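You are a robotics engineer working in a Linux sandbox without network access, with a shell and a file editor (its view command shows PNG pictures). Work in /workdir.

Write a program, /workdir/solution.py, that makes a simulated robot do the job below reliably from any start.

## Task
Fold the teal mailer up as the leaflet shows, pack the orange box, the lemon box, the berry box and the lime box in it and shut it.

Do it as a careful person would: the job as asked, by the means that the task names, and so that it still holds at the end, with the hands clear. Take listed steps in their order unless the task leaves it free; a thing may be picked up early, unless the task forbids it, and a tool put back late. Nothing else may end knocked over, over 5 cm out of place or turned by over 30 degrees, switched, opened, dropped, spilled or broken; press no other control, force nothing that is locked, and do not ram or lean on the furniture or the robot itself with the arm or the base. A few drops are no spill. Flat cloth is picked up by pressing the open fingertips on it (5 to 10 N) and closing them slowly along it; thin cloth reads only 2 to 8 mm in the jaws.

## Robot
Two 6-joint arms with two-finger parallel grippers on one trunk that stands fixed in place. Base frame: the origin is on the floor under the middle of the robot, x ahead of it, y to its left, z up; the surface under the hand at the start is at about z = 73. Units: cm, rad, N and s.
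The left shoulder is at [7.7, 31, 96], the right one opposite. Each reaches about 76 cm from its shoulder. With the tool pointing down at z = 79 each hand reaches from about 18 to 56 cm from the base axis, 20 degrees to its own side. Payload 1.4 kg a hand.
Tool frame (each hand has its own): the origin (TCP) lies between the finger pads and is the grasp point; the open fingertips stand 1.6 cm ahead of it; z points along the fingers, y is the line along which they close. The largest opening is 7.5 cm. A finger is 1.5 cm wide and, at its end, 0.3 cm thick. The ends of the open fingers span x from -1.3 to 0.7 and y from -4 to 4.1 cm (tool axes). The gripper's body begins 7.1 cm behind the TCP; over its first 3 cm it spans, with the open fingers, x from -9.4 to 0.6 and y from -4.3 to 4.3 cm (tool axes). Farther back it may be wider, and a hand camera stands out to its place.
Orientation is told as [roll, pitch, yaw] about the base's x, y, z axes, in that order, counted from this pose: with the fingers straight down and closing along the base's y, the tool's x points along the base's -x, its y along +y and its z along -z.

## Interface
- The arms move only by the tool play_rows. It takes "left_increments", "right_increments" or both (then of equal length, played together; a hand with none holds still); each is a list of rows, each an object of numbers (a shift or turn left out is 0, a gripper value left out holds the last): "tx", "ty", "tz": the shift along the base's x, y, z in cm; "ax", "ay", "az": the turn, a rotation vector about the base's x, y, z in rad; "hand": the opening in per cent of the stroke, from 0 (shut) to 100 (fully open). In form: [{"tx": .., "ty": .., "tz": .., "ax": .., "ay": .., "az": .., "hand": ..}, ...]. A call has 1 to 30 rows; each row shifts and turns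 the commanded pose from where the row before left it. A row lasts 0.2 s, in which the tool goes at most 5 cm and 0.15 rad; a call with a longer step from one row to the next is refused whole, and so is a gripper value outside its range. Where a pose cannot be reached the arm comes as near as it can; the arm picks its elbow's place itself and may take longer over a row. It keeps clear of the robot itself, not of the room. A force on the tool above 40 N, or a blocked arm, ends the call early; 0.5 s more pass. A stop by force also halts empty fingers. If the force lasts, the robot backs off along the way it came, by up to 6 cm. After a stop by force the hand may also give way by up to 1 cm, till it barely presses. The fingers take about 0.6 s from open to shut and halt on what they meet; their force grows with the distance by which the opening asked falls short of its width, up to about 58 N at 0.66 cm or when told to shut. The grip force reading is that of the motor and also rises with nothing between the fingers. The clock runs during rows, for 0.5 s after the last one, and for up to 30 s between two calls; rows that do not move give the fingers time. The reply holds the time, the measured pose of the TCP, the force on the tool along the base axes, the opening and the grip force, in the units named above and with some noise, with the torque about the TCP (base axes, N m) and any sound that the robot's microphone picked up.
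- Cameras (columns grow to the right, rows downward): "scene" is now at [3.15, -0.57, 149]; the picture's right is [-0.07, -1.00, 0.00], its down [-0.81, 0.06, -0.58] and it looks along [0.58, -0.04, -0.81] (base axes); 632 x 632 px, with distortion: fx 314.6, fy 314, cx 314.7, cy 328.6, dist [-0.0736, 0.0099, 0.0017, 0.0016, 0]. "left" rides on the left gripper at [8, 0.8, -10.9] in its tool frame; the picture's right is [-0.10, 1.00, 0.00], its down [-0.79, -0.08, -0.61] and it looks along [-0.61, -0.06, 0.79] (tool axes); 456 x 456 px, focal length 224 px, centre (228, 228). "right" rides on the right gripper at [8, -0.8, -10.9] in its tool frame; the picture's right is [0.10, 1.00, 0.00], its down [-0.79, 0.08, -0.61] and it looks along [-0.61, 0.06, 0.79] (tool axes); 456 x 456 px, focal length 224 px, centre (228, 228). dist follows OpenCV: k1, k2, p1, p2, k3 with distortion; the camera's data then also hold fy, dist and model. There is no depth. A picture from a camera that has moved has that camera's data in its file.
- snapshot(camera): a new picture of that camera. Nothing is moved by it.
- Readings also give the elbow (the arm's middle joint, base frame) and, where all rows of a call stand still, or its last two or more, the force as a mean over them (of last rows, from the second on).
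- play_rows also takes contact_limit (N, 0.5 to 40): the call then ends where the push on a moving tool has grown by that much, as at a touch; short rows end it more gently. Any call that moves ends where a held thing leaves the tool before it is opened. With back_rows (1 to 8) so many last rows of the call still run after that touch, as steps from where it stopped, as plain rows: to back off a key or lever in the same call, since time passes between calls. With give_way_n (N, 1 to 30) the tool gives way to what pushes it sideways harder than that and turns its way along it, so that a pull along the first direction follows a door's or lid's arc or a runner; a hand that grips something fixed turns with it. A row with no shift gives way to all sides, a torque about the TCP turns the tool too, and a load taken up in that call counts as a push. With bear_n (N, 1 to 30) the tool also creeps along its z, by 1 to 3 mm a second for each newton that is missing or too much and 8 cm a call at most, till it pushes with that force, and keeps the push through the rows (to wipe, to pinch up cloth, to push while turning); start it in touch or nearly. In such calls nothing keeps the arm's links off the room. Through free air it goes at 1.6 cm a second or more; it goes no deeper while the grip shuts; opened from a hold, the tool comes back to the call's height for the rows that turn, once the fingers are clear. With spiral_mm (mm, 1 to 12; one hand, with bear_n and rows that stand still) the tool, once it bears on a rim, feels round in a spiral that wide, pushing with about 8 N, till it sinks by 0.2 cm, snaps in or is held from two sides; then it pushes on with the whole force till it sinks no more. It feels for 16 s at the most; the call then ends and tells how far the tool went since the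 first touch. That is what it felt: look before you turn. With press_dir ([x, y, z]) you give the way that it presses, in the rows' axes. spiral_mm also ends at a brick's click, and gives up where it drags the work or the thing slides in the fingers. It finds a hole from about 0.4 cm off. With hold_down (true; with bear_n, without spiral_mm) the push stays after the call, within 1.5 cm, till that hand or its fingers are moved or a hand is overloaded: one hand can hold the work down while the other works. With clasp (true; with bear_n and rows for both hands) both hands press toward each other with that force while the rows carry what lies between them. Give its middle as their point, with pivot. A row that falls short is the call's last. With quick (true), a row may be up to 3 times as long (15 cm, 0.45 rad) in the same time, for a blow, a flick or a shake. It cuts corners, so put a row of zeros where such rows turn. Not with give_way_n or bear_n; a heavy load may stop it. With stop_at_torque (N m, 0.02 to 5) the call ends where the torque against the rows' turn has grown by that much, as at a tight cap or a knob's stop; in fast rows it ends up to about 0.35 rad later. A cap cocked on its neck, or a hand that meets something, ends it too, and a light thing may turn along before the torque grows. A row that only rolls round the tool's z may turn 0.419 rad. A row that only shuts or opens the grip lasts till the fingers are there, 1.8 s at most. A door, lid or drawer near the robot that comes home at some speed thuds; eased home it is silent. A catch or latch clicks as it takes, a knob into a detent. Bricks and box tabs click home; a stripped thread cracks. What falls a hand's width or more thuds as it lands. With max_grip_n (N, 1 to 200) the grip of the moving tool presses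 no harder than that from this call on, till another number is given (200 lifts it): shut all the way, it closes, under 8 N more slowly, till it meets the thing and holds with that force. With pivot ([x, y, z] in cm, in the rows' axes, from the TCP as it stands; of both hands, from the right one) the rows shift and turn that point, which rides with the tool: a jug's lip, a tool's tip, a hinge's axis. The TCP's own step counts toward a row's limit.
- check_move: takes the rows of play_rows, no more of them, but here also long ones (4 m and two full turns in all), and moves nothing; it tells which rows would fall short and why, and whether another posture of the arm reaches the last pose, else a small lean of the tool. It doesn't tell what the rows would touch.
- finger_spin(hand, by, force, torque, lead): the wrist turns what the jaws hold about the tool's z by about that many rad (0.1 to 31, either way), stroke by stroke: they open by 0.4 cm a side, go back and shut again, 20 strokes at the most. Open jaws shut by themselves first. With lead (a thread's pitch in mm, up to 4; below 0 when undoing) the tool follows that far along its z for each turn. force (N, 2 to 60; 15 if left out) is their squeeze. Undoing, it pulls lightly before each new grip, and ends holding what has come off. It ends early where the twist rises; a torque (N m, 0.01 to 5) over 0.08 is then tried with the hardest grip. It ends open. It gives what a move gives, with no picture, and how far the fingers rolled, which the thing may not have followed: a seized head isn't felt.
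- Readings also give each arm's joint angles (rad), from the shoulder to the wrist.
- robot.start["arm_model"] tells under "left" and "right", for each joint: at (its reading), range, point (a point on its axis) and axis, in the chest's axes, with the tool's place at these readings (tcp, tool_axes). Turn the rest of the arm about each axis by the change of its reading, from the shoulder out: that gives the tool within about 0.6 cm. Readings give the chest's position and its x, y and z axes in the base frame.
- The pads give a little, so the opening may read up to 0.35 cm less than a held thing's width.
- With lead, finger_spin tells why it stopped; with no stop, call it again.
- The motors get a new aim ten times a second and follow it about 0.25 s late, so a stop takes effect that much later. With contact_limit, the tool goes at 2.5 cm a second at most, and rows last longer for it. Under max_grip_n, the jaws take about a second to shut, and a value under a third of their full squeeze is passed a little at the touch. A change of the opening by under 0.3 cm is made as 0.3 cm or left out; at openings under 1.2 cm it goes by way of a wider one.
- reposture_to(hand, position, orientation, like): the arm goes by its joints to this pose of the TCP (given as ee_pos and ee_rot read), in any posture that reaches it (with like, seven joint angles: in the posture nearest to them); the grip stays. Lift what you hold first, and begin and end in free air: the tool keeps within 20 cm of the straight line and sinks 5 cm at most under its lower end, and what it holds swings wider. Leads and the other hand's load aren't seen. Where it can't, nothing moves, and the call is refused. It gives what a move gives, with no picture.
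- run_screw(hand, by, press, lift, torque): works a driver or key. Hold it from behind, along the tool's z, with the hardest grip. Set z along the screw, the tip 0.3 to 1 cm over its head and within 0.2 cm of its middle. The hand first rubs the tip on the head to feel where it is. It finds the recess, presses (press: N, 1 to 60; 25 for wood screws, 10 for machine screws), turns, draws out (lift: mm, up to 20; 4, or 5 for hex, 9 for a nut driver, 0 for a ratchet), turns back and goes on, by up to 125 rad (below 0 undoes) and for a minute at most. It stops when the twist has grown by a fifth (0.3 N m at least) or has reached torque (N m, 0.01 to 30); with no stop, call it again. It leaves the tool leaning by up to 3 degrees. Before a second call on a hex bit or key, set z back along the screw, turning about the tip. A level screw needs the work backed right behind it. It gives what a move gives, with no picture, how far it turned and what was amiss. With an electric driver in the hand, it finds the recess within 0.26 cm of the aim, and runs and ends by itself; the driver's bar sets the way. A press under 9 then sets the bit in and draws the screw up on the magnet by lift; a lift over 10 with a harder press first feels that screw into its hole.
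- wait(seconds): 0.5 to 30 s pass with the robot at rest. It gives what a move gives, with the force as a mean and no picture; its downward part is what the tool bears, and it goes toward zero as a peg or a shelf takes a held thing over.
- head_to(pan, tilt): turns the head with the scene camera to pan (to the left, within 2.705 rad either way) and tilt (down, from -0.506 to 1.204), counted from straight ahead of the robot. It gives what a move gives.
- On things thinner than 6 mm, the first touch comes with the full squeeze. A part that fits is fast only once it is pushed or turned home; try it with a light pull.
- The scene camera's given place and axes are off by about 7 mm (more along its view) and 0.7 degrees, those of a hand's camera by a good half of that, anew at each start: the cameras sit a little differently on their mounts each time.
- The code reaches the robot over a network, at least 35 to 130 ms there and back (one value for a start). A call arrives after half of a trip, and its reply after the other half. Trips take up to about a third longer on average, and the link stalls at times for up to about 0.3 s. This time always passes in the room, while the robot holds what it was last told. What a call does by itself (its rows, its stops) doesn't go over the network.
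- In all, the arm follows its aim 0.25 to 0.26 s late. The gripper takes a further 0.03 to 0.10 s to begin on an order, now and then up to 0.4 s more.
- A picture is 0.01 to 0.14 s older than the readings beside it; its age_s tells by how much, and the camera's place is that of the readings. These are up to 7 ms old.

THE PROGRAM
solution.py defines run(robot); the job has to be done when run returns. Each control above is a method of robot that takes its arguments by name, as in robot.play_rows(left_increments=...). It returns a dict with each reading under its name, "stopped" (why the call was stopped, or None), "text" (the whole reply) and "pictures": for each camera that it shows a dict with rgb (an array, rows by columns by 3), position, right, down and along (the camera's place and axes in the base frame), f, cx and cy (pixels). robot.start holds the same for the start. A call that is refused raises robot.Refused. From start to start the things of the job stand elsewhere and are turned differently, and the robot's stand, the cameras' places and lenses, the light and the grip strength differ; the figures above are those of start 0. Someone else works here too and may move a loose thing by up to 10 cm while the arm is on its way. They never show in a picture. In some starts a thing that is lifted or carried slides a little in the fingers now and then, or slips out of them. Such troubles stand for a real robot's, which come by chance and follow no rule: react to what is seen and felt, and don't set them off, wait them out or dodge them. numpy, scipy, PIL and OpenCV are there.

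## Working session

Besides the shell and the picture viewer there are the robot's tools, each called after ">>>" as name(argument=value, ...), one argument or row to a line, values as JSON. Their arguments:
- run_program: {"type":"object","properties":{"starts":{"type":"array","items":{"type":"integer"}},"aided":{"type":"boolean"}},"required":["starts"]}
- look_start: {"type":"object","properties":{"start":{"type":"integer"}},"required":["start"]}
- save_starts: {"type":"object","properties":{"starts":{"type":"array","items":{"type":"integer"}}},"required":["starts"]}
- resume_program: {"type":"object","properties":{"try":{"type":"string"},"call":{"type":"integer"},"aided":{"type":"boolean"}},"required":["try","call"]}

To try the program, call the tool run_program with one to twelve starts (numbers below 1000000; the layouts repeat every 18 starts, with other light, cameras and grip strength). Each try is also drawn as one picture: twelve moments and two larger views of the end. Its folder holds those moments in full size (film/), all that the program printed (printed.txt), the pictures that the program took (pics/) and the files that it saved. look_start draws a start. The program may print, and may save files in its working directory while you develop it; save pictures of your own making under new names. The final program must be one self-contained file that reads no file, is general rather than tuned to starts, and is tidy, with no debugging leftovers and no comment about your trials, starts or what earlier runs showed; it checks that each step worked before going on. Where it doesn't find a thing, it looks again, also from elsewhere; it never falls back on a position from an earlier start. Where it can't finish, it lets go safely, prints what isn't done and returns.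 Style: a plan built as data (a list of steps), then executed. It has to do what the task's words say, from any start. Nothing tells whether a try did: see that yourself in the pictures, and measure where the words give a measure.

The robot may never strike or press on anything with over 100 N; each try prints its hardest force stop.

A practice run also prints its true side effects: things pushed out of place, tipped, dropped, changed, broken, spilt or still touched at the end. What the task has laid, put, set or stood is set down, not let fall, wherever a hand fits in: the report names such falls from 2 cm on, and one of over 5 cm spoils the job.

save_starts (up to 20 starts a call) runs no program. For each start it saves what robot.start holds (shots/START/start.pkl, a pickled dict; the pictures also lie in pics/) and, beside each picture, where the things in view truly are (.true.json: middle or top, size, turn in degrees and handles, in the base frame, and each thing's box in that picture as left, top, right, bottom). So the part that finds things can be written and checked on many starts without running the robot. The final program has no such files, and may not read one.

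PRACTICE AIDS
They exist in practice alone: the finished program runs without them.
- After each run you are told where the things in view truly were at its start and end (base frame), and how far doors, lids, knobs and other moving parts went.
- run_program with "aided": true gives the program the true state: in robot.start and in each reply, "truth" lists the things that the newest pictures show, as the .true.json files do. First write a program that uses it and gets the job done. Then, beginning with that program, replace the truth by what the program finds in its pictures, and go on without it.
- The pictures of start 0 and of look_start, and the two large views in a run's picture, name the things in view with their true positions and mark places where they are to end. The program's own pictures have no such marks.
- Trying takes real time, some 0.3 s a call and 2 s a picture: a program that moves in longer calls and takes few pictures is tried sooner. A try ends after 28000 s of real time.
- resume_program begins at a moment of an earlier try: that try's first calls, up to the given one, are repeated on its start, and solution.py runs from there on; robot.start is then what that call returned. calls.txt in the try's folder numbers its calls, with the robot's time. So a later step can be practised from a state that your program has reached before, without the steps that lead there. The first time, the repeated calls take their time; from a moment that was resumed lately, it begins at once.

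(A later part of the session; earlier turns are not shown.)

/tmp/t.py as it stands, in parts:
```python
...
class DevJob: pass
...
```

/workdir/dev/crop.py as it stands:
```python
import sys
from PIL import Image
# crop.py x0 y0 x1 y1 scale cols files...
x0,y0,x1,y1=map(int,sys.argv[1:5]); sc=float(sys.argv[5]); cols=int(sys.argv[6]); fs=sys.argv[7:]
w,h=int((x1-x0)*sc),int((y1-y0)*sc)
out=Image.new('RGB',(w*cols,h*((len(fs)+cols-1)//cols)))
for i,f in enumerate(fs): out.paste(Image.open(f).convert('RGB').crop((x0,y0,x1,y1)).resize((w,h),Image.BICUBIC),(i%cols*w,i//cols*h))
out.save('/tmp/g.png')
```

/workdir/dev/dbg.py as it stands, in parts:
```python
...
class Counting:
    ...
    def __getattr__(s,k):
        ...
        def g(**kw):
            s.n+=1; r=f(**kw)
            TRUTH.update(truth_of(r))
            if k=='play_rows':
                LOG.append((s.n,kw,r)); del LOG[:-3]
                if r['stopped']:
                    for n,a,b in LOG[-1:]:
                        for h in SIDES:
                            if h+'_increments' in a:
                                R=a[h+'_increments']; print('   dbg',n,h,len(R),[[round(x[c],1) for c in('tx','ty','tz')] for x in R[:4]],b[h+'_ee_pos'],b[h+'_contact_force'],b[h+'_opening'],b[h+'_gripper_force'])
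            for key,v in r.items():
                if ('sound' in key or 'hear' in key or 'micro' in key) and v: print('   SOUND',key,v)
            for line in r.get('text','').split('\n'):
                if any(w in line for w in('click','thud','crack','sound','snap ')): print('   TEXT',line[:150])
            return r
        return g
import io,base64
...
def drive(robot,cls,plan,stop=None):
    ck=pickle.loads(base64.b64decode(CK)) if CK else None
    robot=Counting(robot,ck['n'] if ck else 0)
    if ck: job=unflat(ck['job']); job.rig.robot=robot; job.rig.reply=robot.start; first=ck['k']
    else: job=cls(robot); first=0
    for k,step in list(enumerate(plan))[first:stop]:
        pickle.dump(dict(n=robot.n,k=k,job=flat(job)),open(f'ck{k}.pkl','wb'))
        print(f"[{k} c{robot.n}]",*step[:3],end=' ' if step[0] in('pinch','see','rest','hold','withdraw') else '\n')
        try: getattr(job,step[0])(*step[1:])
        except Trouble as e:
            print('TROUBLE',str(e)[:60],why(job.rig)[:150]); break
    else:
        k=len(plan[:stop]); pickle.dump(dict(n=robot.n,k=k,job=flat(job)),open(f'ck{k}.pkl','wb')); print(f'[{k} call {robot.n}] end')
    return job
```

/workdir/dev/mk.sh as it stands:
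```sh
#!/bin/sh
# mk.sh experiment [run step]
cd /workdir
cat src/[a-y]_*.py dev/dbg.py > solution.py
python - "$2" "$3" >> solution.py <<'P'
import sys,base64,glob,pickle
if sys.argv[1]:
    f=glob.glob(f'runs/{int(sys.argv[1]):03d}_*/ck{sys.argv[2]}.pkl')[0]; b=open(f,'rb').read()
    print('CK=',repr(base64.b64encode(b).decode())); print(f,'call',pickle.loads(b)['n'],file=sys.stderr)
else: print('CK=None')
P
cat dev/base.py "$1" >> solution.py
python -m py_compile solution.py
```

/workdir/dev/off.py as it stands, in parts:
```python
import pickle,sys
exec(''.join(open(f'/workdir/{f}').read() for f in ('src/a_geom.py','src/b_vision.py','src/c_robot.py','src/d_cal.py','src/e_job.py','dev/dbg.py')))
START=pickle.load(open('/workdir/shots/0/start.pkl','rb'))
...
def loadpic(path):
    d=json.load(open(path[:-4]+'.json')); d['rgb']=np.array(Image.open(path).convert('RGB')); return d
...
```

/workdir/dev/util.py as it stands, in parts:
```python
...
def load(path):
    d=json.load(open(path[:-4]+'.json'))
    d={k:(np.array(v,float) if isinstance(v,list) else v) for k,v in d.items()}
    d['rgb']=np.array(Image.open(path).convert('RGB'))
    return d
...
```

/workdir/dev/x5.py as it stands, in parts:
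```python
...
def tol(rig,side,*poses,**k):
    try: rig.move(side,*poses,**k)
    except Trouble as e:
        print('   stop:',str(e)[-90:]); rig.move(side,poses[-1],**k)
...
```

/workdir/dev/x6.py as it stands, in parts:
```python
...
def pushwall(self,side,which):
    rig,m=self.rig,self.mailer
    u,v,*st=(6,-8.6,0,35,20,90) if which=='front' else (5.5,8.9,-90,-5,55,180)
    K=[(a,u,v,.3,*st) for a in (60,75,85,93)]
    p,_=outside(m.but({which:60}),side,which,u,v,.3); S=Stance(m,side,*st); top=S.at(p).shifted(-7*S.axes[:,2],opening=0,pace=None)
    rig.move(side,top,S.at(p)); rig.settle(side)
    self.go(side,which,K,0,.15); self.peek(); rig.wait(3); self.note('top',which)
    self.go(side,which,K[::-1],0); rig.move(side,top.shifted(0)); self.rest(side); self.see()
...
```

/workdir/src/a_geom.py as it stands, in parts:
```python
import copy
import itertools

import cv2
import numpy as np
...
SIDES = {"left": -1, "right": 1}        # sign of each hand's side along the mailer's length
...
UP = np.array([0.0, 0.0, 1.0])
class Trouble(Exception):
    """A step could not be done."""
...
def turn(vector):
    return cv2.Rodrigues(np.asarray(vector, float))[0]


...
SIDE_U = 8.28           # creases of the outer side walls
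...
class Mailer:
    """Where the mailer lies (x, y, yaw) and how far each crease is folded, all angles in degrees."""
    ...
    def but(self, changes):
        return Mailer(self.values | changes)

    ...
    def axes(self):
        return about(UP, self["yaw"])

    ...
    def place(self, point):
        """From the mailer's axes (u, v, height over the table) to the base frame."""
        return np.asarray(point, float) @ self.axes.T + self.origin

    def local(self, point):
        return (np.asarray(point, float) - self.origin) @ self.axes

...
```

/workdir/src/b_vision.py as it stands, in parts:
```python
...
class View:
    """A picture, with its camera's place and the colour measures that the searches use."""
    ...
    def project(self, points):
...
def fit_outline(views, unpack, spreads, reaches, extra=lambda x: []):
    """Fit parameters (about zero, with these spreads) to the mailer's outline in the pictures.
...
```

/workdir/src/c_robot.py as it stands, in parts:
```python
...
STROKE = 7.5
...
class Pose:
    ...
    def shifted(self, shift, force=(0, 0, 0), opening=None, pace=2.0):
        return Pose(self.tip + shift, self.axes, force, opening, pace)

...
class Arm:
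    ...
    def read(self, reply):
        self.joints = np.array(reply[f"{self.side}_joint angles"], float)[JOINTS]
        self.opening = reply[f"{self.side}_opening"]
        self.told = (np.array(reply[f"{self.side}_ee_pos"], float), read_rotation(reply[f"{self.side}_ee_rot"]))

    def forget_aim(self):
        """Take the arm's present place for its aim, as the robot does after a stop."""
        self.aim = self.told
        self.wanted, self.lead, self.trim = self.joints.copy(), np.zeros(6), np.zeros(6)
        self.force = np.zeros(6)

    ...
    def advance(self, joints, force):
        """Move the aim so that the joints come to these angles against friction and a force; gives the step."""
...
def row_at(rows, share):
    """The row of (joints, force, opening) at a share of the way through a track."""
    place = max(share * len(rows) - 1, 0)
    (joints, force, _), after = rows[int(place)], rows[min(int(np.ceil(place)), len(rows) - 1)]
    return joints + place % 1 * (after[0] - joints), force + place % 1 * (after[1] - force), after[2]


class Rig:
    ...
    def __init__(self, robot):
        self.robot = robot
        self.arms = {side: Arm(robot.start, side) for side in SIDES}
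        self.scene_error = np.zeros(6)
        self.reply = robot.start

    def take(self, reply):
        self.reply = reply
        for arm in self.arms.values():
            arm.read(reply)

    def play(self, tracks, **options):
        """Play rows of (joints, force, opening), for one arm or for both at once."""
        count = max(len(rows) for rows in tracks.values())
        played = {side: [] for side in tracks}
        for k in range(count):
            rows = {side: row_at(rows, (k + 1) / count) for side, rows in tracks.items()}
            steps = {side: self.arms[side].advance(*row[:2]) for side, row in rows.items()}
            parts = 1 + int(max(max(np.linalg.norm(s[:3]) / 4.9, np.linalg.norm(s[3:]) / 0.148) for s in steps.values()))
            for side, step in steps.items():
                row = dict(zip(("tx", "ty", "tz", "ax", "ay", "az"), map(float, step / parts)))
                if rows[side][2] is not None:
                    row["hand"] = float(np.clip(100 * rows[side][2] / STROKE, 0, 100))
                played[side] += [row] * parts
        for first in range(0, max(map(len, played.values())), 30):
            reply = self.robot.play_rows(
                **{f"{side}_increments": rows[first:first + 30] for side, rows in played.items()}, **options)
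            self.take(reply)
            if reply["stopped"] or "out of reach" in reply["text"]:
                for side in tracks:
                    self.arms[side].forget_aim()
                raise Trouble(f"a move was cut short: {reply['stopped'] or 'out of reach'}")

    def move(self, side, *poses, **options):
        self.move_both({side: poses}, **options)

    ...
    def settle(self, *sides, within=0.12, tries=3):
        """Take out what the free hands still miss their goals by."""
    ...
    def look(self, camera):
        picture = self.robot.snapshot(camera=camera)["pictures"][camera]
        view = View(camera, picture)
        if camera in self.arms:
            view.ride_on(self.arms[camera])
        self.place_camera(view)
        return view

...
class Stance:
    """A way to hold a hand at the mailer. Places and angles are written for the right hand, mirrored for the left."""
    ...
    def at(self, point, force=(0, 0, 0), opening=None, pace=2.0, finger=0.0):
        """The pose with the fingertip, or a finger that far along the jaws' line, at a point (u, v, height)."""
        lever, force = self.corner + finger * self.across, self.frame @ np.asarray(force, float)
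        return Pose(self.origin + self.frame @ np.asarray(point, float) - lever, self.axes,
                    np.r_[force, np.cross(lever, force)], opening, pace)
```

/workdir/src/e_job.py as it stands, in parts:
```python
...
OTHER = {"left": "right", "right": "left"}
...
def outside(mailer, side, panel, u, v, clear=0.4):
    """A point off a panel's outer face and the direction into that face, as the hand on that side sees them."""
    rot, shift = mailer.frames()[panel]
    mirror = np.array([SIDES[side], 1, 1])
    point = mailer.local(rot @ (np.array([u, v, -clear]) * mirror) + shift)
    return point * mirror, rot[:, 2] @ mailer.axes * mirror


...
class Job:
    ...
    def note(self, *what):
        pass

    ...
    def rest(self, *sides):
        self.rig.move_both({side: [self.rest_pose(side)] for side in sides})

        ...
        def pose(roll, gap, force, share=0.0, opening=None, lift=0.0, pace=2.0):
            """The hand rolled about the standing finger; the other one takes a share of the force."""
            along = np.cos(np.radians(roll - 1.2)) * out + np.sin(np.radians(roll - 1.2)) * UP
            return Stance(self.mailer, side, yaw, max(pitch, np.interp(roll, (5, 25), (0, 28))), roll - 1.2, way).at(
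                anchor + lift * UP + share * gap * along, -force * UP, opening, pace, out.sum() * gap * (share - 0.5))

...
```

```bash
cd /workdir && tail -4 runs/055*/calls.txt; cat > /tmp/x.py <<'P'
def rel(self):
    rig=self.rig; side='right'; rig.take(rig.robot.start); a=rig.arms[side]; a.forget_aim()
    print(rig.reply['text'][-700:])
    P=(f'{side} outer',f'{side} rim',f'{side} inner',f'{side} front ear',f'{side} back ear','front','back')
    g=a.goal
    rig.move(side,*[g.shifted(0,opening=2.5)]*4); self.note('open',*P); print(rig.reply['text'][:300])
    rig.move(side,g.shifted(-7*g.axes[:,2])); rig.look(side); self.note('out',*P)
DevJob.rel=rel
PLAN=[()]*41+[('rel',)]
def run(robot): drive(robot,DevJob,PLAN)
P
sh dev/mk.sh /tmp/x.py 54 41; ls runs/04[0-3]*/pics | head -20; ls runs/028*/pics
```

```text
260 532.5 s play_rows
261 534.3 s play_rows
262 535.6 s play_rows
263 536.4 s play_rows
runs/040_start5/pics:
064_scene.json
064_scene.png

runs/041_start5/pics:
064_scene.json
064_scene.png
078_scene.json
078_scene.png
089_scene.json
089_scene.png
102_scene.json
102_scene.png
115_scene.json
115_scene.png
129_scene.json
129_scene.png
141_scene.json
141_scene.png

046_scene.json
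046_scene.png
047_scene.json
047_scene.png
062_scene.json
062_scene.pngruns/054_start5/ck41.pkl call 255
```

>>> resume_program(
  try="055_start5",
  call=263,
  aided=true,
)

```text
start 5: the program ran to its end; ended at 539 s after 2 calls; force stops 0; side effects: sampler is still touched; sampler right inner is still touched; sampler front is still touched; picture: runs/056_start5/film.png
truly, at the start (base frame, cm): teal mailer middle [37.2, 0.6, 73.1], turned -57.0 degrees; orange box middle [46.4, 32.7, 73.9], turned 145.0 degrees; teal mailer inside top [37.6, 0.8, 73.2], turned -57.0 degrees; lemon box middle [54.5, -17.8, 73.9], turned -93.0 degrees; berry box middle [61.9, 18.7, 73.9], turned -51.0 degrees; lime box middle [52.3, -29.8, 73.9], turned 125.0 degrees; teal mailer left outer wall middle [31.4, 9.7, 73.1], turned to -0.0 degrees (shut 90.0, open 0.0); teal mailer left wall top middle [29.9, 12.0, 73.1], turned to -0.0 degrees (shut 90.0, open 0.0); teal mailer left inner wall middle [28.5, 14.3, 73.1], turned to -0.0 degrees (shut 90.0, open 0.0); teal mailer left back ear middle [37.9, 13.1, 73.1], turned to 0.0 degrees (shut 90.0, open 0.0); teal mailer left front ear middle [25.7, 5.3, 73.1], turned to -0.0 degrees (shut 90.0, open 0.0); teal mailer back wall middle [43.5, 4.6, 73.1], turned to -0.0 degrees (shut 90.0, open 0.0); teal mailer front wall middle [31.0, -3.3, 73.1], turned to 0.0 degrees (shut 90.0, open 0.0); teal mailer left lid wing middle [44.7, 16.4, 73.1], turned to 0.0 degrees (shut 90.0, open 0.0); flask cup middle [47.5, -60.0, 89.6], turned -90.0 degrees; teal mailer lid middle [49.6, 8.5, 73.1], turned to -0.0 degrees (shut 90.0, open 0.0)
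truly, at the end (base frame, cm): teal mailer middle [37.9, 0.1, 73.1], turned -84.0 degrees; orange box middle [46.4, 32.7, 73.9], turned 145.0 degrees; teal mailer inside top [38.3, 0.2, 73.2], turned -84.0 degrees; lemon box middle [41.5, -29.3, 73.9], turned -180.0 degrees; berry box middle [61.9, 18.7, 73.9], turned -51.0 degrees; lime box middle [52.3, -29.8, 73.9], turned 125.0 degrees; teal mailer right front ear middle [35.6, -8.2, 75.8], turned to 89.6 degrees (shut 90.0, open 0.0); teal mailer right outer wall middle [38.8, -8.1, 75.6], turned to 89.5 degrees (shut 90.0, open 0.0); teal mailer right inner wall middle [38.8, -7.5, 75.9], turned to 108.7 degrees (shut 90.0, open 0.0); teal mailer right wall top middle [38.8, -7.9, 78.2], turned to 66.4 degrees (shut 90.0, open 0.0); teal mailer left front ear middle [33.7, 8.0, 75.8], turned to 83.8 degrees (shut 90.0, open 0.0); teal mailer left back ear middle [40.1, 8.7, 75.6], turned to 82.3 degrees (shut 90.0, open 0.0); teal mailer front wall middle [32.6, -0.5, 75.5], turned to 79.2 degrees (shut 90.0, open 0.0); teal mailer left outer wall middle [36.7, 10.9, 73.1], turned to 0.1 degrees (shut 90.0, open 0.0); teal mailer back wall middle [43.1, 0.7, 75.6], turned to 83.5 degrees (shut 90.0, open 0.0); teal mailer left wall top middle [36.4, 13.6, 73.1], turned to -0.5 degrees (shut 90.0, open 0.0)
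truly, parts that move: teal mailer left outer wall turns from 90 (shut) to 0 (open) degrees: -0 at the start, -0 to 0.1 on the way, 0.1 at the end; teal mailer left wall top turns from 90 (shut) to 0 (open) degrees: -0 at the start, -0.5 to -0 on the way, -0.5 at the end; teal mailer left inner wall turns from 90 (shut) to 0 (open) degrees: -0 at the start, -0 to -0 on the way, -0 at the end; teal mailer left back ear turns from 90 (shut) to 0 (open) degrees: 0 at the start, 0 to 82.3 on the way, 82.3 at the end; teal mailer left front ear turns from 90 (shut) to 0 (open) degrees: -0 at the start, -0 to 83.8 on the way, 83.8 at the end; teal mailer back wall turns from 90 (shut) to 0 (open) degrees: -0 at the start, -0 to 83.8 on the way, 83.5 at the end; teal mailer front wall turns from 90 (shut) to 0 (open) degrees: 0 at the start, 0 to 83.8 on the way, 79.2 at the end; teal mailer left lid wing turns from 90 (shut) to 0 (open) degrees: 0 at the start, 0 to 0 on the way, 0 at the end
[41 c255] rel
7, 1.81, 0.784]
left_elbow: [18.8, 19.19, 117.9]
right_ee_pos: [37.23, -8.03, 76.95]
right_ee_rot: [-0.044, -0.632, 0.139]
right_contact_force: [-0.5, -1.1, 17.1]
right_wrist_torque: [-0.02, -0.18, 0.0]
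right_opening: 0.62
right_gripper_force: 17.3
right_joint angles: [0.719, 0.478, 0.0, 2.253, -0.117, 1.937, 0.492]
right_elbow: [16.6, -20.7, 119.4]
right hand out of reach, approached as far as the arm can: row 1 (row 1: the arm would meet the robot's body; short by 3.5 cm and 0.105 rad)
right joints allow a turn about the tool's z of: [0.0, -2.618]
chest position: [-0.03, 0.0, 96.0]
chest axes: [[1.0, 0.0, 0.0005], [0.0, 1.0, -0.0001], [-0.0005, 0.0001, 1.0]]
head pan, tilt: [-0.016, 0.887]
   open  R(8.6 -2.4 0.6|0.6 -1.8 -2.0 o2.5 g0 F-0 4 9) 89.5 67 108.2 89.6 nan 79.2 83.5
time_s: 537.7
left_ee_pos: [36.87, 5.05, 74.01]
left_ee_rot: [-0.24, -0.52, 0.209]
left_contact_force: [-2.5, 2.0, 19.8]
left_mean force: [-2.89, 1.95, 19.63]
left_wrist_torque: [-0.1, -0.06, 0.04]
left_opening: 0.0
left_gripper_force: 36.0
left_joint angles: [0.703, 0.593, 0.0, 2.224, -0.195, 1.81,
TROUBLE a move was cut short: out of reach out of reach, approached as far as the arm can: row 1 (row 1: the arm would meet the robot's body; short by 2.1 cm and 0.0 rad)
```

```bash
cd /workdir && ls runs/02[5-8]*/pics | head -60; ls runs/044*/pics runs/043*/pics | head
```

```text
runs/025_start5/pics:
046_scene.json
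046_scene.png
259_scene.json
259_scene.png

runs/026_start5/pics:
046_scene.json
046_scene.png
058_scene.json
058_scene.png

runs/027_start5/pics:
046_scene.json
046_scene.png
059_scene.json
059_scene.png
074_scene.json
074_scene.png
091_scene.json
091_scene.png
098_scene.json
098_scene.png

runs/028_start5/pics:
046_scene.json
046_scene.png
047_scene.json
047_scene.png
062_scene.json
062_scene.png
runs/043_start5/pics:
064_scene.json
064_scene.png
074_scene.json
074_scene.png
088_scene.json
088_scene.png

runs/044_start5/pics:
090_scene.json
```

```bash
cd /workdir && for d in runs/0[0-2]*; do n=$(ls $d/pics 2>/dev/null | grep -c 'right.png'); [ "$n" -ge 4 ] && echo $d $n $(ls $d/pics | grep 'right.png' | head -7); done
```

```text
runs/002_start0 10 000_right.png 003_right.png 006_right.png 008_right.png 011_right.png 013_right.png 015_right.png
runs/003_start9 11 000_right.png 005_right.png 007_right.png 009_right.png 012_right.png 014_right.png 016_right.png
runs/004_start0 9 000_right.png 005_right.png 007_right.png 010_right.png 012_right.png 015_right.png 017_right.png
runs/005_start0 14 000_right.png 005_right.png 011_right.png 017_right.png 023_right.png 030_right.png 036_right.png
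runs/006_start0 8 000_right.png 017_right.png 020_right.png 022_right.png 025_right.png 040_right.png 047_right.png
runs/007_start0 4 000_right.png 011_right.png 021_right.png 041_right.png
runs/013_start5 4 000_right.png 018_right.png 021_right.png 023_right.png
runs/014_start5 35 000_right.png 096_right.png 098_right.png 101_right.png 103_right.png 106_right.png 108_right.png
runs/015_start5 4 000_right.png 018_right.png 021_right.png 023_right.png
```

```bash
cd /workdir && python dev/crop.py 0 0 456 300 1.4 2 runs/015*/pics/{018,021,023}_right.png runs/004*/pics/010_right.png
```

```text
(no output)
```

View /tmp/g.png

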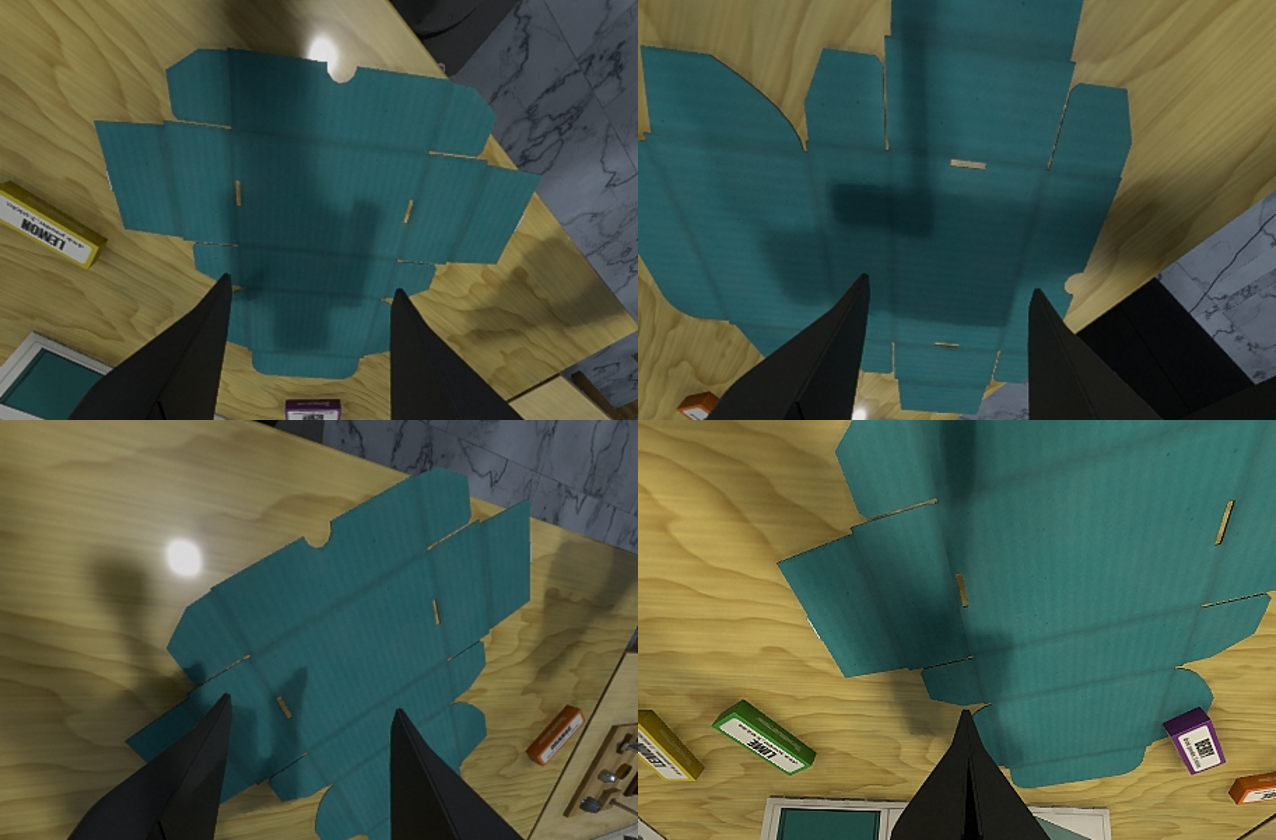

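```bash
cd /workdir && cat > /tmp/t.py <<'P'
exec(open('/workdir/dev/off.py').read())
import glob
outs=[]
for f,st in (('runs/004_start0/pics/010_right.png',0),('runs/015_start5/pics/018_right.png',5),('runs/015_start5/pics/021_right.png',5)):
    v=View('right',loadpic(f))
    start=pickle.load(open(f'shots/{st}/start.pkl','rb'))
    if st==0: m=Mailer(dict(x=37.1,y=-.8,yaw=-73))
    else: m=Mailer(dict(x=37.2,y=.6,yaw=-57))
    p0,a0=v.position.copy(),v.axes.copy()
    def unpack(x):
        v.position=p0+x[:3]; v.axes=turn(x[3:])@a0; return m
    x,mi=fit_outline([v],unpack,np.r_[2,2,2,.05,.05,.05],[30,20,12,6,3,2]); unpack(x); print(len(mi[0]),np.median(abs(mi[0])))
    us=np.arange(6,20,.02); vs=np.arange(-2.5,2.5,.02)
    G=m.place(np.stack(np.broadcast_arrays(us[None,:],vs[:,None],.16),-1)); px=v.project(G).astype(np.float32)
    im=cv2.remap(v.rgb,px[...,0],px[...,1],cv2.INTER_CUBIC)
    for u in range(6,20): im[:12,int((u-6)/.02)]=(255,0,0)
    for u in (8.28,13.29,13.76,18.58): im[-30:,int((u-6)/.02)]=(255,255,0)
    outs.append(im)
cv2.imwrite('/tmp/g.png',cv2.resize(np.vstack(outs),None,fx=1.4,fy=1.1)[...,::-1])
P
python /tmp/t.py
```

```text
149 0.14330329125333846
200 0.10670540444157006
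148 0.18883728087333596
```

View /tmp/g.png

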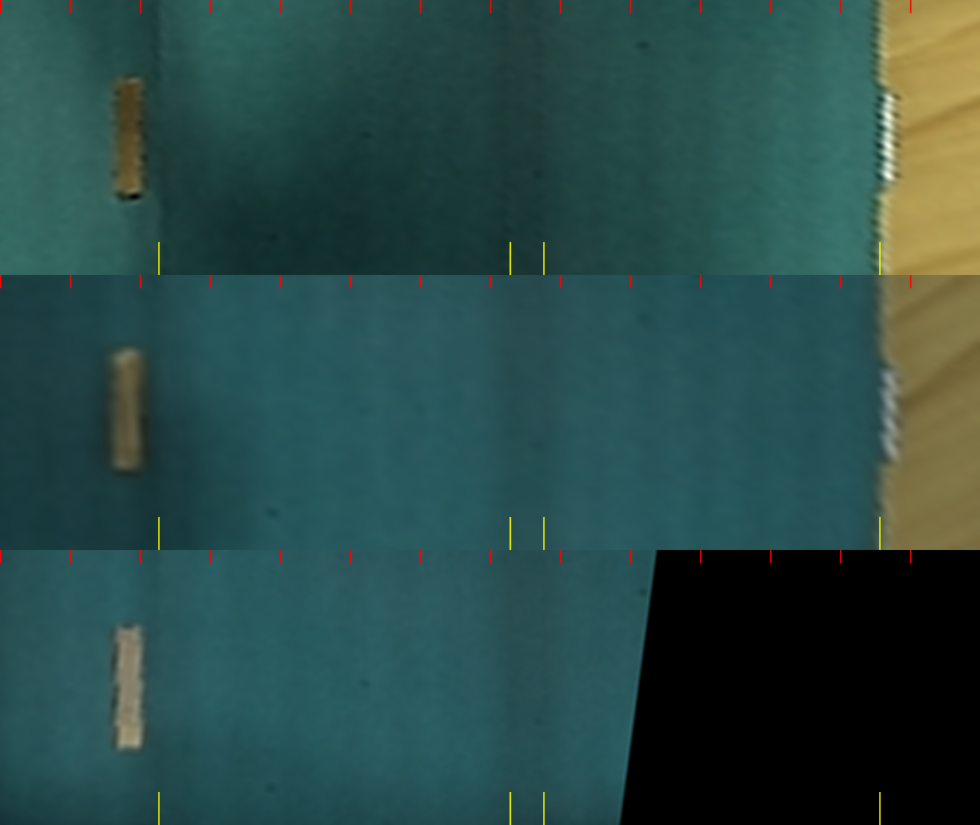

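```bash
cd /workdir && sed -n '1,/^DevJob.roll/p' dev/x5.py > /tmp/x.py; cat >> /tmp/x.py <<'P'
def squeeze(self,side):
    rig=self.rig
    P=(f'{side} outer',f'{side} rim',f'{side} inner',f'{side} front ear',f'{side} back ear','front','back')
    g=rig.arms[side].goal; g.tip=rig.arms[side].pose.tip
    for grip,down in ((5,0),(22,-5),(10,3),(5,5),(3,6),(8,10)):
        tol(rig,side,*[g.shifted(0,-down*UP,opening=0)]*5,max_grip_n=grip); self.note('squeezed %d %d'%(grip,down),*P)
    rig.look(side)
    tol(rig,side,g.shifted(0,opening=0),*[g.shifted(0,opening=2.5)]*3); self.note('open',*P)
    tol(rig,side,g.shifted(-7*g.axes[:,2])); rig.look(side)
DevJob.squeeze=squeeze
PLAN=[()]*41+[('squeeze','right'),('rest','right'),('see',)]
def run(robot): drive(robot,DevJob,PLAN)
P
sh dev/mk.sh /tmp/x.py 54 41
```

```text
runs/054_start5/ck41.pkl call 255
```

>>> resume_program(
  try="054_start5",
  call=255,
  aided=true,
)

```text
start 5: the program ran to its end; ended at 540 s after 12 calls; force stops 0; side effects: sampler is still touched; picture: runs/057_start5/film.png
truly, at the start (base frame, cm): teal mailer middle [37.2, 0.6, 73.1], turned -57.0 degrees; orange box middle [46.4, 32.7, 73.9], turned 145.0 degrees; teal mailer inside top [37.6, 0.8, 73.2], turned -57.0 degrees; lemon box middle [54.5, -17.8, 73.9], turned -93.0 degrees; berry box middle [61.9, 18.7, 73.9], turned -51.0 degrees; lime box middle [52.3, -29.8, 73.9], turned 125.0 degrees; teal mailer left outer wall middle [31.4, 9.7, 73.1], turned to -0.0 degrees (shut 90.0, open 0.0); teal mailer left wall top middle [29.9, 12.0, 73.1], turned to -0.0 degrees (shut 90.0, open 0.0); teal mailer left inner wall middle [28.5, 14.3, 73.1], turned to -0.0 degrees (shut 90.0, open 0.0); teal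 mailer left back ear middle [37.9, 13.1, 73.1], turned to 0.0 degrees (shut 90.0, open 0.0); teal mailer left front ear middle [25.7, 5.3, 73.1], turned to -0.0 degrees (shut 90.0, open 0.0); teal mailer back wall middle [43.5, 4.6, 73.1], turned to -0.0 degrees (shut 90.0, open 0.0); teal mailer front wall middle [31.0, -3.3, 73.1], turned to 0.0 degrees (shut 90.0, open 0.0); teal mailer left lid wing middle [44.7, 16.4, 73.1], turned to 0.0 degrees (shut 90.0, open 0.0); flask cup middle [47.5, -60.0, 89.6], turned -90.0 degrees; teal mailer lid middle [49.6, 8.5, 73.1], turned to -0.0 degrees (shut 90.0, open 0.0)
truly, at the end (base frame, cm): teal mailer middle [37.9, 0.1, 73.1], turned -84.0 degrees; orange box middle [46.4, 32.7, 73.9], turned 145.0 degrees; teal mailer inside top [38.3, 0.2, 73.2], turned -84.0 degrees; lemon box middle [41.5, -29.3, 73.9], turned -180.0 degrees; berry box middle [61.9, 18.7, 73.9], turned -51.0 degrees; lime box middle [52.3, -29.8, 73.9], turned 125.0 degrees; teal mailer left front ear middle [34.0, 8.0, 75.6], turned to 83.8 degrees (shut 90.0, open 0.0); teal mailer left back ear middle [40.1, 8.7, 75.6], turned to 82.3 degrees (shut 90.0, open 0.0); teal mailer front wall middle [32.8, -0.4, 75.5], turned to 83.7 degrees (shut 90.0, open 0.0); teal mailer left outer wall middle [36.7, 10.9, 73.1], turned to 0.1 degrees (shut 90.0, open 0.0); teal mailer back wall middle [43.1, 0.7, 75.6], turned to 83.7 degrees (shut 90.0, open 0.0); teal mailer left wall top middle [36.4, 13.6, 73.1], turned to -0.5 degrees (shut 90.0, open 0.0); teal mailer lid middle [43.8, 0.8, 82.8], turned to 0.5 degrees (shut 90.0, open 0.0); teal mailer right inner wall middle [38.8, -7.6, 75.7], turned to 97.3 degrees (shut 90.0, open 0.0);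 teal mailer left lid wing middle [42.8, 10.0, 83.0], turned to 0.1 degrees (shut 90.0, open 0.0); teal mailer right outer wall middle [38.9, -8.1, 75.6], turned to 89.4 degrees (shut 90.0, open 0.0)
truly, parts that move: teal mailer left outer wall turns from 90 (shut) to 0 (open) degrees: -0 at the start, -0 to 0.1 on the way, 0.1 at the end; teal mailer left wall top turns from 90 (shut) to 0 (open) degrees: -0 at the start, -0.5 to -0 on the way, -0.5 at the end; teal mailer left inner wall turns from 90 (shut) to 0 (open) degrees: -0 at the start, -0 to -0 on the way, -0 at the end; teal mailer left back ear turns from 90 (shut) to 0 (open) degrees: 0 at the start, 0 to 82.3 on the way, 82.3 at the end; teal mailer left front ear turns from 90 (shut) to 0 (open) degrees: -0 at the start, -0 to 83.8 on the way, 83.8 at the end; teal mailer back wall turns from 90 (shut) to 0 (open) degrees: -0 at the start, -0 to 83.8 on the way, 83.7 at the end; teal mailer front wall turns from 90 (shut) to 0 (open) degrees: 0 at the start, 0 to 83.8 on the way, 83.7 at the end; teal mailer left lid wing turns from 90 (shut) to 0 (open) degrees: 0 at the start, 0 to 0.1 on the way, 0.1 at the end
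[41 c255] squeeze right
   squeezed 5 0  R(7.8 -0.1 2.9|-0.0 0.0 0.1 o1.0 g4 F1 -1 -1) 90.5 76.3 95.1 90.4 nan 83.7 83.7
   squeezed 22 -5  R(8.0 -0.0 3.0|0.2 0.2 0.2 o0.6 g18 F1 -0 -6) 90.4 72 108.2 90 nan 83.7 83.7
   squeezed 10 3  R(8.0 -0.2 3.0|0.2 0.0 0.2 o0.6 g11 F2 -2 2) 90.4 72.1 108.2 89.8 nan 83.7 83.7
   squeezed 5 5  R(8.0 -0.2 2.9|0.2 -0.1 0.1 o0.6 g5 F1 -0 4) 90.4 72.1 108.1 89.8 nan 83.7 83.7
   squeezed 3 6  R(8.0 -0.2 2.9|0.2 -0.1 0.1 o0.6 g6 F0 -0 5) 90.4 72.2 108 89.8 nan 83.7 83.7
   squeezed 8 10  R(7.9 -0.3 2.8|0.1 -0.1 -0.0 o0.7 g7 F0 0 9) 90.3 82.7 97.8 89.8 nan 83.7 83.7
   open  R(7.8 -0.1 2.9|0.0 0.1 0.1 o2.5 g0 F1 -0 -1) 89.4 81.8 97.3 89.3 nan 83.7 83.7
[42 c265] rest right [43 c266] see    see x=37.9 y=0.1 yaw=-84 rr=81.8 ri=97.3 ro=89.4 rfe=89.3 lfe=83.8 lbe=82.3 front=83.7 back=83.7 rw=-2.7
[44 call 267] end
```

```bash
cd /workdir && cat dev/x6.py > /tmp/x.py; cat >> /tmp/x.py <<'P'
def press(self,side):
    rig=self.rig; st=Stance(self.mailer,side,0,0); p=np.array([7.75,0,5.25])
    P=(f'{side} outer',f'{side} rim',f'{side} inner',f'{side} front ear',f'{side} back ear','front','back')
    rig.move(side,st.at(p+4*UP,opening=0,pace=None),st.at(p+UP),max_grip_n=200); rig.settle(side)
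    for f in (2,8,15,24):
        rig.move(side,*[st.at(p,-f*UP,pace=.4)]*3); rig.look(side); self.note('pressed %d'%f,*P)
    print([k for k in rig.reply if not k.startswith(('left','right'))])
    rig.move(side,st.at(p),st.at(p+4*UP)); rig.look(side); self.note('off',*P); self.rest(side)
DevJob.press=press
PLAN=[()]*44+[('press','right'),('pushwall','right','front'),('pushwall','right','back'),('press','right'),('see',)]
def run(robot): drive(robot,DevJob,PLAN)
P
sed -i 's/(5.5,8.9,-90,-5,55,180)/(5.5,8.9,-90,-18,55,180)/' dev/x6.py /tmp/x.py
sh dev/mk.sh /tmp/x.py 57 44
```

```text
runs/057_start5/ck44.pkl call 267
```

>>> resume_program(
  try="057_start5",
  call=267,
  aided=true,
)

```text
start 5: the program ran to its end; ended at 574 s after 30 calls; force stops 0; side effects: sampler is still touched; picture: runs/058_start5/film.png
truly, at the start (base frame, cm): teal mailer middle [37.2, 0.6, 73.1], turned -57.0 degrees; orange box middle [46.4, 32.7, 73.9], turned 145.0 degrees; teal mailer inside top [37.6, 0.8, 73.2], turned -57.0 degrees; lemon box middle [54.5, -17.8, 73.9], turned -93.0 degrees; berry box middle [61.9, 18.7, 73.9], turned -51.0 degrees; lime box middle [52.3, -29.8, 73.9], turned 125.0 degrees; teal mailer left outer wall middle [31.4, 9.7, 73.1], turned to -0.0 degrees (shut 90.0, open 0.0); teal mailer left wall top middle [29.9, 12.0, 73.1], turned to -0.0 degrees (shut 90.0, open 0.0); teal mailer left inner wall middle [28.5, 14.3, 73.1], turned to -0.0 degrees (shut 90.0, open 0.0); teal mailer left back ear middle [37.9, 13.1, 73.1], turned to 0.0 degrees (shut 90.0, open 0.0); teal mailer left front ear middle [25.7, 5.3, 73.1], turned to -0.0 degrees (shut 90.0, open 0.0); teal mailer back wall middle [43.5, 4.6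, 73.1], turned to -0.0 degrees (shut 90.0, open 0.0); teal mailer front wall middle [31.0, -3.3, 73.1], turned to 0.0 degrees (shut 90.0, open 0.0); teal mailer left lid wing middle [44.7, 16.4, 73.1], turned to 0.0 degrees (shut 90.0, open 0.0); flask cup middle [47.5, -60.0, 89.6], turned -90.0 degrees; teal mailer lid middle [49.6, 8.5, 73.1], turned to -0.0 degrees (shut 90.0, open 0.0)
truly, at the end (base frame, cm): teal mailer middle [38.0, 0.1, 73.1], turned -84.0 degrees; orange box middle [46.4, 32.7, 73.9], turned 145.0 degrees; teal mailer inside top [38.4, 0.1, 73.2], turned -84.0 degrees; lemon box middle [41.5, -29.3, 73.9], turned -180.0 degrees; berry box middle [61.9, 18.7, 73.9], turned -51.0 degrees; lime box middle [52.3, -29.8, 73.9], turned 125.0 degrees; teal mailer left front ear middle [34.3, 8.0, 75.5], turned to 83.7 degrees (shut 90.0, open 0.0); teal mailer left back ear middle [40.0, 8.6, 75.5], turned to 82.3 degrees (shut 90.0, open 0.0); teal mailer front wall middle [33.1, -0.5, 75.6], turned to 88.8 degrees (shut 90.0, open 0.0); teal mailer back wall middle [43.0, 0.6, 75.6], turned to 88.1 degrees (shut 90.0, open 0.0); teal mailer left outer wall middle [36.9, 10.8, 73.1], turned to 0.1 degrees (shut 90.0, open 0.0); teal mailer left wall top middle [36.6, 13.5, 73.1], turned to -0.5 degrees (shut 90.0, open 0.0); teal mailer lid middle [43.2, 0.6, 82.9], turned to 0.5 degrees (shut 90.0, open 0.0); teal mailer left lid wing middle [42.2, 9.8, 83.0], turned to 0.1 degrees (shut 90.0, open 0.0); teal mailer right inner wall middle [38.9, -7.7, 75.7], turned to 87.0 degrees (shut 90.0, open 0.0); teal mailer right outer wall middle [38.9, -8.2, 75.6], turned to 89.4 degrees (shut 90.0, open 0.0)
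truly, parts that move: teal mailer left outer wall turns from 90 (shut) to 0 (open) degrees: -0 at the start, -0 to 0.1 on the way, 0.1 at the end; teal mailer left wall top turns from 90 (shut) to 0 (open) degrees: -0 at the start, -0.5 to -0 on the way, -0.5 at the end; teal mailer left inner wall turns from 90 (shut) to 0 (open) degrees: -0 at the start, -0 to 0.4 on the way, 0.4 at the end; teal mailer left back ear turns from 90 (shut) to 0 (open) degrees: 0 at the start, 0 to 82.3 on the way, 82.3 at the end; teal mailer left front ear turns from 90 (shut) to 0 (open) degrees: -0 at the start, -0 to 83.8 on the way, 83.7 at the end; teal mailer back wall turns from 90 (shut) to 0 (open) degrees: -0 at the start, -0 to 88.1 on the way, 88.1 at the end; teal mailer front wall turns from 90 (shut) to 0 (open) degrees: 0 at the start, 0 to 88.8 on the way, 88.8 at the end; teal mailer left lid wing turns from 90 (shut) to 0 (open) degrees: 0 at the start, 0 to 0.1 on the way, 0.1 at the end
[44 c267] press right
   pressed 2  R(7.7 -0.1 5.1|-0.1 -0.1 -0.2 o0.0 g20 F-1 0 3) 89.4 84.4 94.7 89.3 nan 83.6 83.7
   SOUND heard click
   TEXT heard: click
   pressed 8  R(7.6 -0.2 4.9|-0.1 -0.2 -0.3 o0.0 g20 F1 0 10) 89.4 88.9 90.2 89.4 89.4 87.7 87.7
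   pressed 15  R(7.7 -0.2 4.8|-0.1 -0.2 -0.4 o0.0 g20 F-0 -1 16) 89.4 90.2 88.9 nan nan 88 88
   pressed 24  R(7.7 -0.3 4.8|-0.1 -0.3 -0.5 o0.0 g20 F-0 -0 27) 89.4 92.3 86.9 nan nan 88 88
['stopped', 'text', 'time_s', 'chest position', 'chest axes', 'head pan, tilt', 'truth', 'pictures']
   off  R(8.6 -0.3 8.3|0.8 -0.3 -1.0 o0.0 g20 F1 -1 -5) 89.4 92.3 86.9 nan nan 88 88
[45 c282] pushwall right front
   peek x=38 y=0.1 yaw=-84 lfe=83.7 lbe=82.3 front=88.6 rr=92.2 ri=87 ro=89.4 back=88
   top  R(5.4 -5.1 4.1|-0.2 -0.0 0.0 o0.0 g20 F-1 -3 0) 88.8
   see x=38 y=0.1 yaw=-84 rr=92.2 lfe=83.7 ri=87 ro=89.4 lbe=82.3 rfe=89.4 front=88.8 rw=-2.7 back=88.1 rbe=89.4
[46 c297] pushwall right back
TROUBLE the right hand cannot reach [ 48.4 -10.6  80.3] None
```

```bash
cd /workdir && python - <<'P'
s=open('src/c_robot.py').read()
a=s.index('    def play(self, tracks, **options):'); b=s.index('    def move(self, side, *poses')
s=s[:a]+'''    def play(self, tracks, carrying=False, **options):
        """Play rows of (joints, force, opening), for one arm or for both at once."""
        count = max(len(rows) for rows in tracks.values())
        waiting = [{side: row_at(rows, (k + 1) / count) for side, rows in tracks.items()} for k in range(count)]
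        while waiting:
            played, done = {side: [] for side in tracks}, []
            for number, rows in enumerate(waiting):
                if len(done) > 24:
                    break
                steps = {side: self.arms[side].advance(*row[:2]) for side, row in rows.items()}
                parts = 1 + int(max(max(np.linalg.norm(s[:3]) / 4.9, np.linalg.norm(s[3:]) / 0.148)
                                    for s in steps.values()))
                done += [number + 1] * parts
                for side, step in steps.items():
                    row = dict(zip(("tx", "ty", "tz", "ax", "ay", "az"), map(float, step / parts)))
                    if rows[side][2] is not None:
                        row["hand"] = float(np.clip(100 * rows[side][2] / STROKE, 0, 100))
                    played[side] += [row] * parts
            self.take(self.robot.play_rows(**{f"{side}_increments": rows for side, rows in played.items()}, **options))
            stop = self.reply["stopped"]
            if stop and "left the tool" in stop and not carrying:
                for side in tracks:
                    self.arms[side].aim = self.arms[side].told
                waiting = waiting[done[int(re.search(r"row (\\d+)", stop).group(1)) - 1] - 1:]
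            elif stop:
                for side in tracks:
                    self.arms[side].forget_aim()
                raise Trouble(f"a move was cut short: {stop}")
            elif "out of reach" in self.reply["text"]:
                raise Trouble("a pose was out of reach")
            else:
                waiting = waiting[done[-1]:]

'''+s[b:]
s=s.replace('''        self.reply = reply
        for arm in self.arms.values():
            arm.read(reply)
''','''        self.reply = reply
        self.clicks += "click" in str(reply.get("heard"))
        for arm in self.arms.values():
            arm.read(reply)
''').replace('''        self.reply = robot.start
''','''        self.reply, self.clicks = robot.start, 0
''')
open('src/c_robot.py','w').write(s)
s=open('src/a_geom.py').read().replace('import itertools\n','import itertools\nimport re\n'); open('src/a_geom.py','w').write(s)
s=open('dev/dbg.py').read()
s=s.replace("job.rig.reply=robot.start;","job.rig.reply=robot.start; job.rig.__dict__.setdefault('clicks',0);")
s=s.replace("b[h+'_gripper_force'])","b[h+'_gripper_force'],'other',b[OTHER[h]+'_contact_force'],r['stopped'][:70])")
s=s.replace("""            for line in r.get('text','').split('\\n'):
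                if any(w in line for w in('click','thud','crack','sound','snap ')): print('   TEXT',line[:150])
""","")
open('dev/dbg.py','w').write(s)
P
cat > dev/x5.py <<'P'
# outer, fold, along the inner, clear, pitch, lean, gap of the second finger to the wall
KS=[(3,22,1.9,.5,0,50,None),(20,32,2.1,.35,0,50,None),(50,42,2.6,.25,8,54,None),(78,55,3.0,.15,22,52,None),(93,72,3.3,.1,34,36,.6),(92,95,3.3,.1,38,18,.1),(90,125,3.5,.1,38,3,0),(90,150,3.9,.05,38,0,0),(90,162,3.9,0,38,0,0)]
def side_pose(m,side,key,v=-1.0):
    outer,fold,along,clear,pitch,lean,room=key
    mm=m.but({f'{side} outer':outer,f'{side} rim':fold/2,f'{side} inner':fold/2})
    p,n=outside(mm,side,f'{side} inner',13.76+along,v,clear); p[2]=max(p[2],.3)
    op=0 if room is None else (SIDE_U+.1+room-p[0])/np.cos(np.radians(lean))
    return mm,Stance(m,side,-90,pitch,lean,180).at(p,n*min(.9,.3+outer/120),op,.7,-op/2),op
def roll(self,side):
    rig,m=self.rig,self.mailer
    st=Stance(m,side,-90,0,50,180)
    rig.move(side,st.at([21.5,-1,6],opening=0,pace=None),st.at([20.5,-1,1.0]),max_grip_n=10); rig.settle(side)
    rig.move(side,st.at([20,-1,.3],-.5*UP,pace=.4),st.at([17,-1,.3],-.5*UP,pace=.6))
    P=(f'{side} outer',f'{side} rim',f'{side} inner',f'{side} front ear',f'{side} back ear','front','back')
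    K=np.array([[-9 if x is None else x for x in k] for k in KS],float)
    for a,b in zip(K,K[1:]):
        poses=[]
        for t in np.linspace(0,1,6)[1:]:
            k=list(a+t*(b-a)); k[-1]=None if b[-1]<0 else (b[-1] if a[-1]<0 else k[-1])
            poses.append(side_pose(m,side,k)[1])
        rig.move(side,*poses); b[1]>90 and self.note('%d/%d'%tuple(b[:2]),*P)
def squeeze(self,side):
    rig=self.rig; arm=rig.arms[side]
    P=(f'{side} outer',f'{side} rim',f'{side} inner',f'{side} front ear',f'{side} back ear','front','back')
    g=arm.goal; p=self.mailer.local(arm.pose.tip); p[0]=8.05*SIDES[side]; g.tip=self.mailer.place(p)
    for grip,down in ((22,-3),(6,9)):
        rig.move(side,*[g.shifted(0,-down*UP,opening=0)]*6,max_grip_n=grip); self.note('squeezed %d %d'%(grip,down),*P)
    rig.move(side,g.shifted(0,opening=0),*[g.shifted(0,opening=2.5)]*3); self.note('open',*P)
    rig.move(side,g.shifted(-7*g.axes[:,2])); rig.look(side)
def press(self,side):
    rig=self.rig; st=Stance(self.mailer,side,0,0); p=np.array([7.75,0,5.25])
    P=(f'{side} outer',f'{side} rim',f'{side} inner',f'{side} front ear',f'{side} back ear','front','back')
    rig.move(side,st.at(p+4*UP,opening=0,pace=None),st.at(p+UP)); rig.settle(side)
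    rig.move(side,st.at(p,-2*UP,pace=.4),*[st.at(p,-10*UP)]*3); rig.look(side); self.note('pressed',*P)
    rig.move(side,st.at(p),st.at(p+4*UP)); self.rest(side)
DevJob.roll=roll; DevJob.squeeze=squeeze; DevJob.press=press
P
cat dev/x5.py > /tmp/x.py; cat >> /tmp/x.py <<'P'
PLAN=[()]*46+[('withdraw','left'),('see',),('ramp','left','left inner',(13.5,-.3),0,5.08,32,39),('rest','left'),('see',),('hold','right',(3.3,0),(-90,34,16,180),0,14),('roll','left'),('squeeze','left'),('press','left'),('withdraw','right'),('see',)]
def run(robot): drive(robot,DevJob,PLAN)
P
sh dev/mk.sh /tmp/x.py 58 46
```

```text
runs/058_start5/ck46.pkl call 297
```

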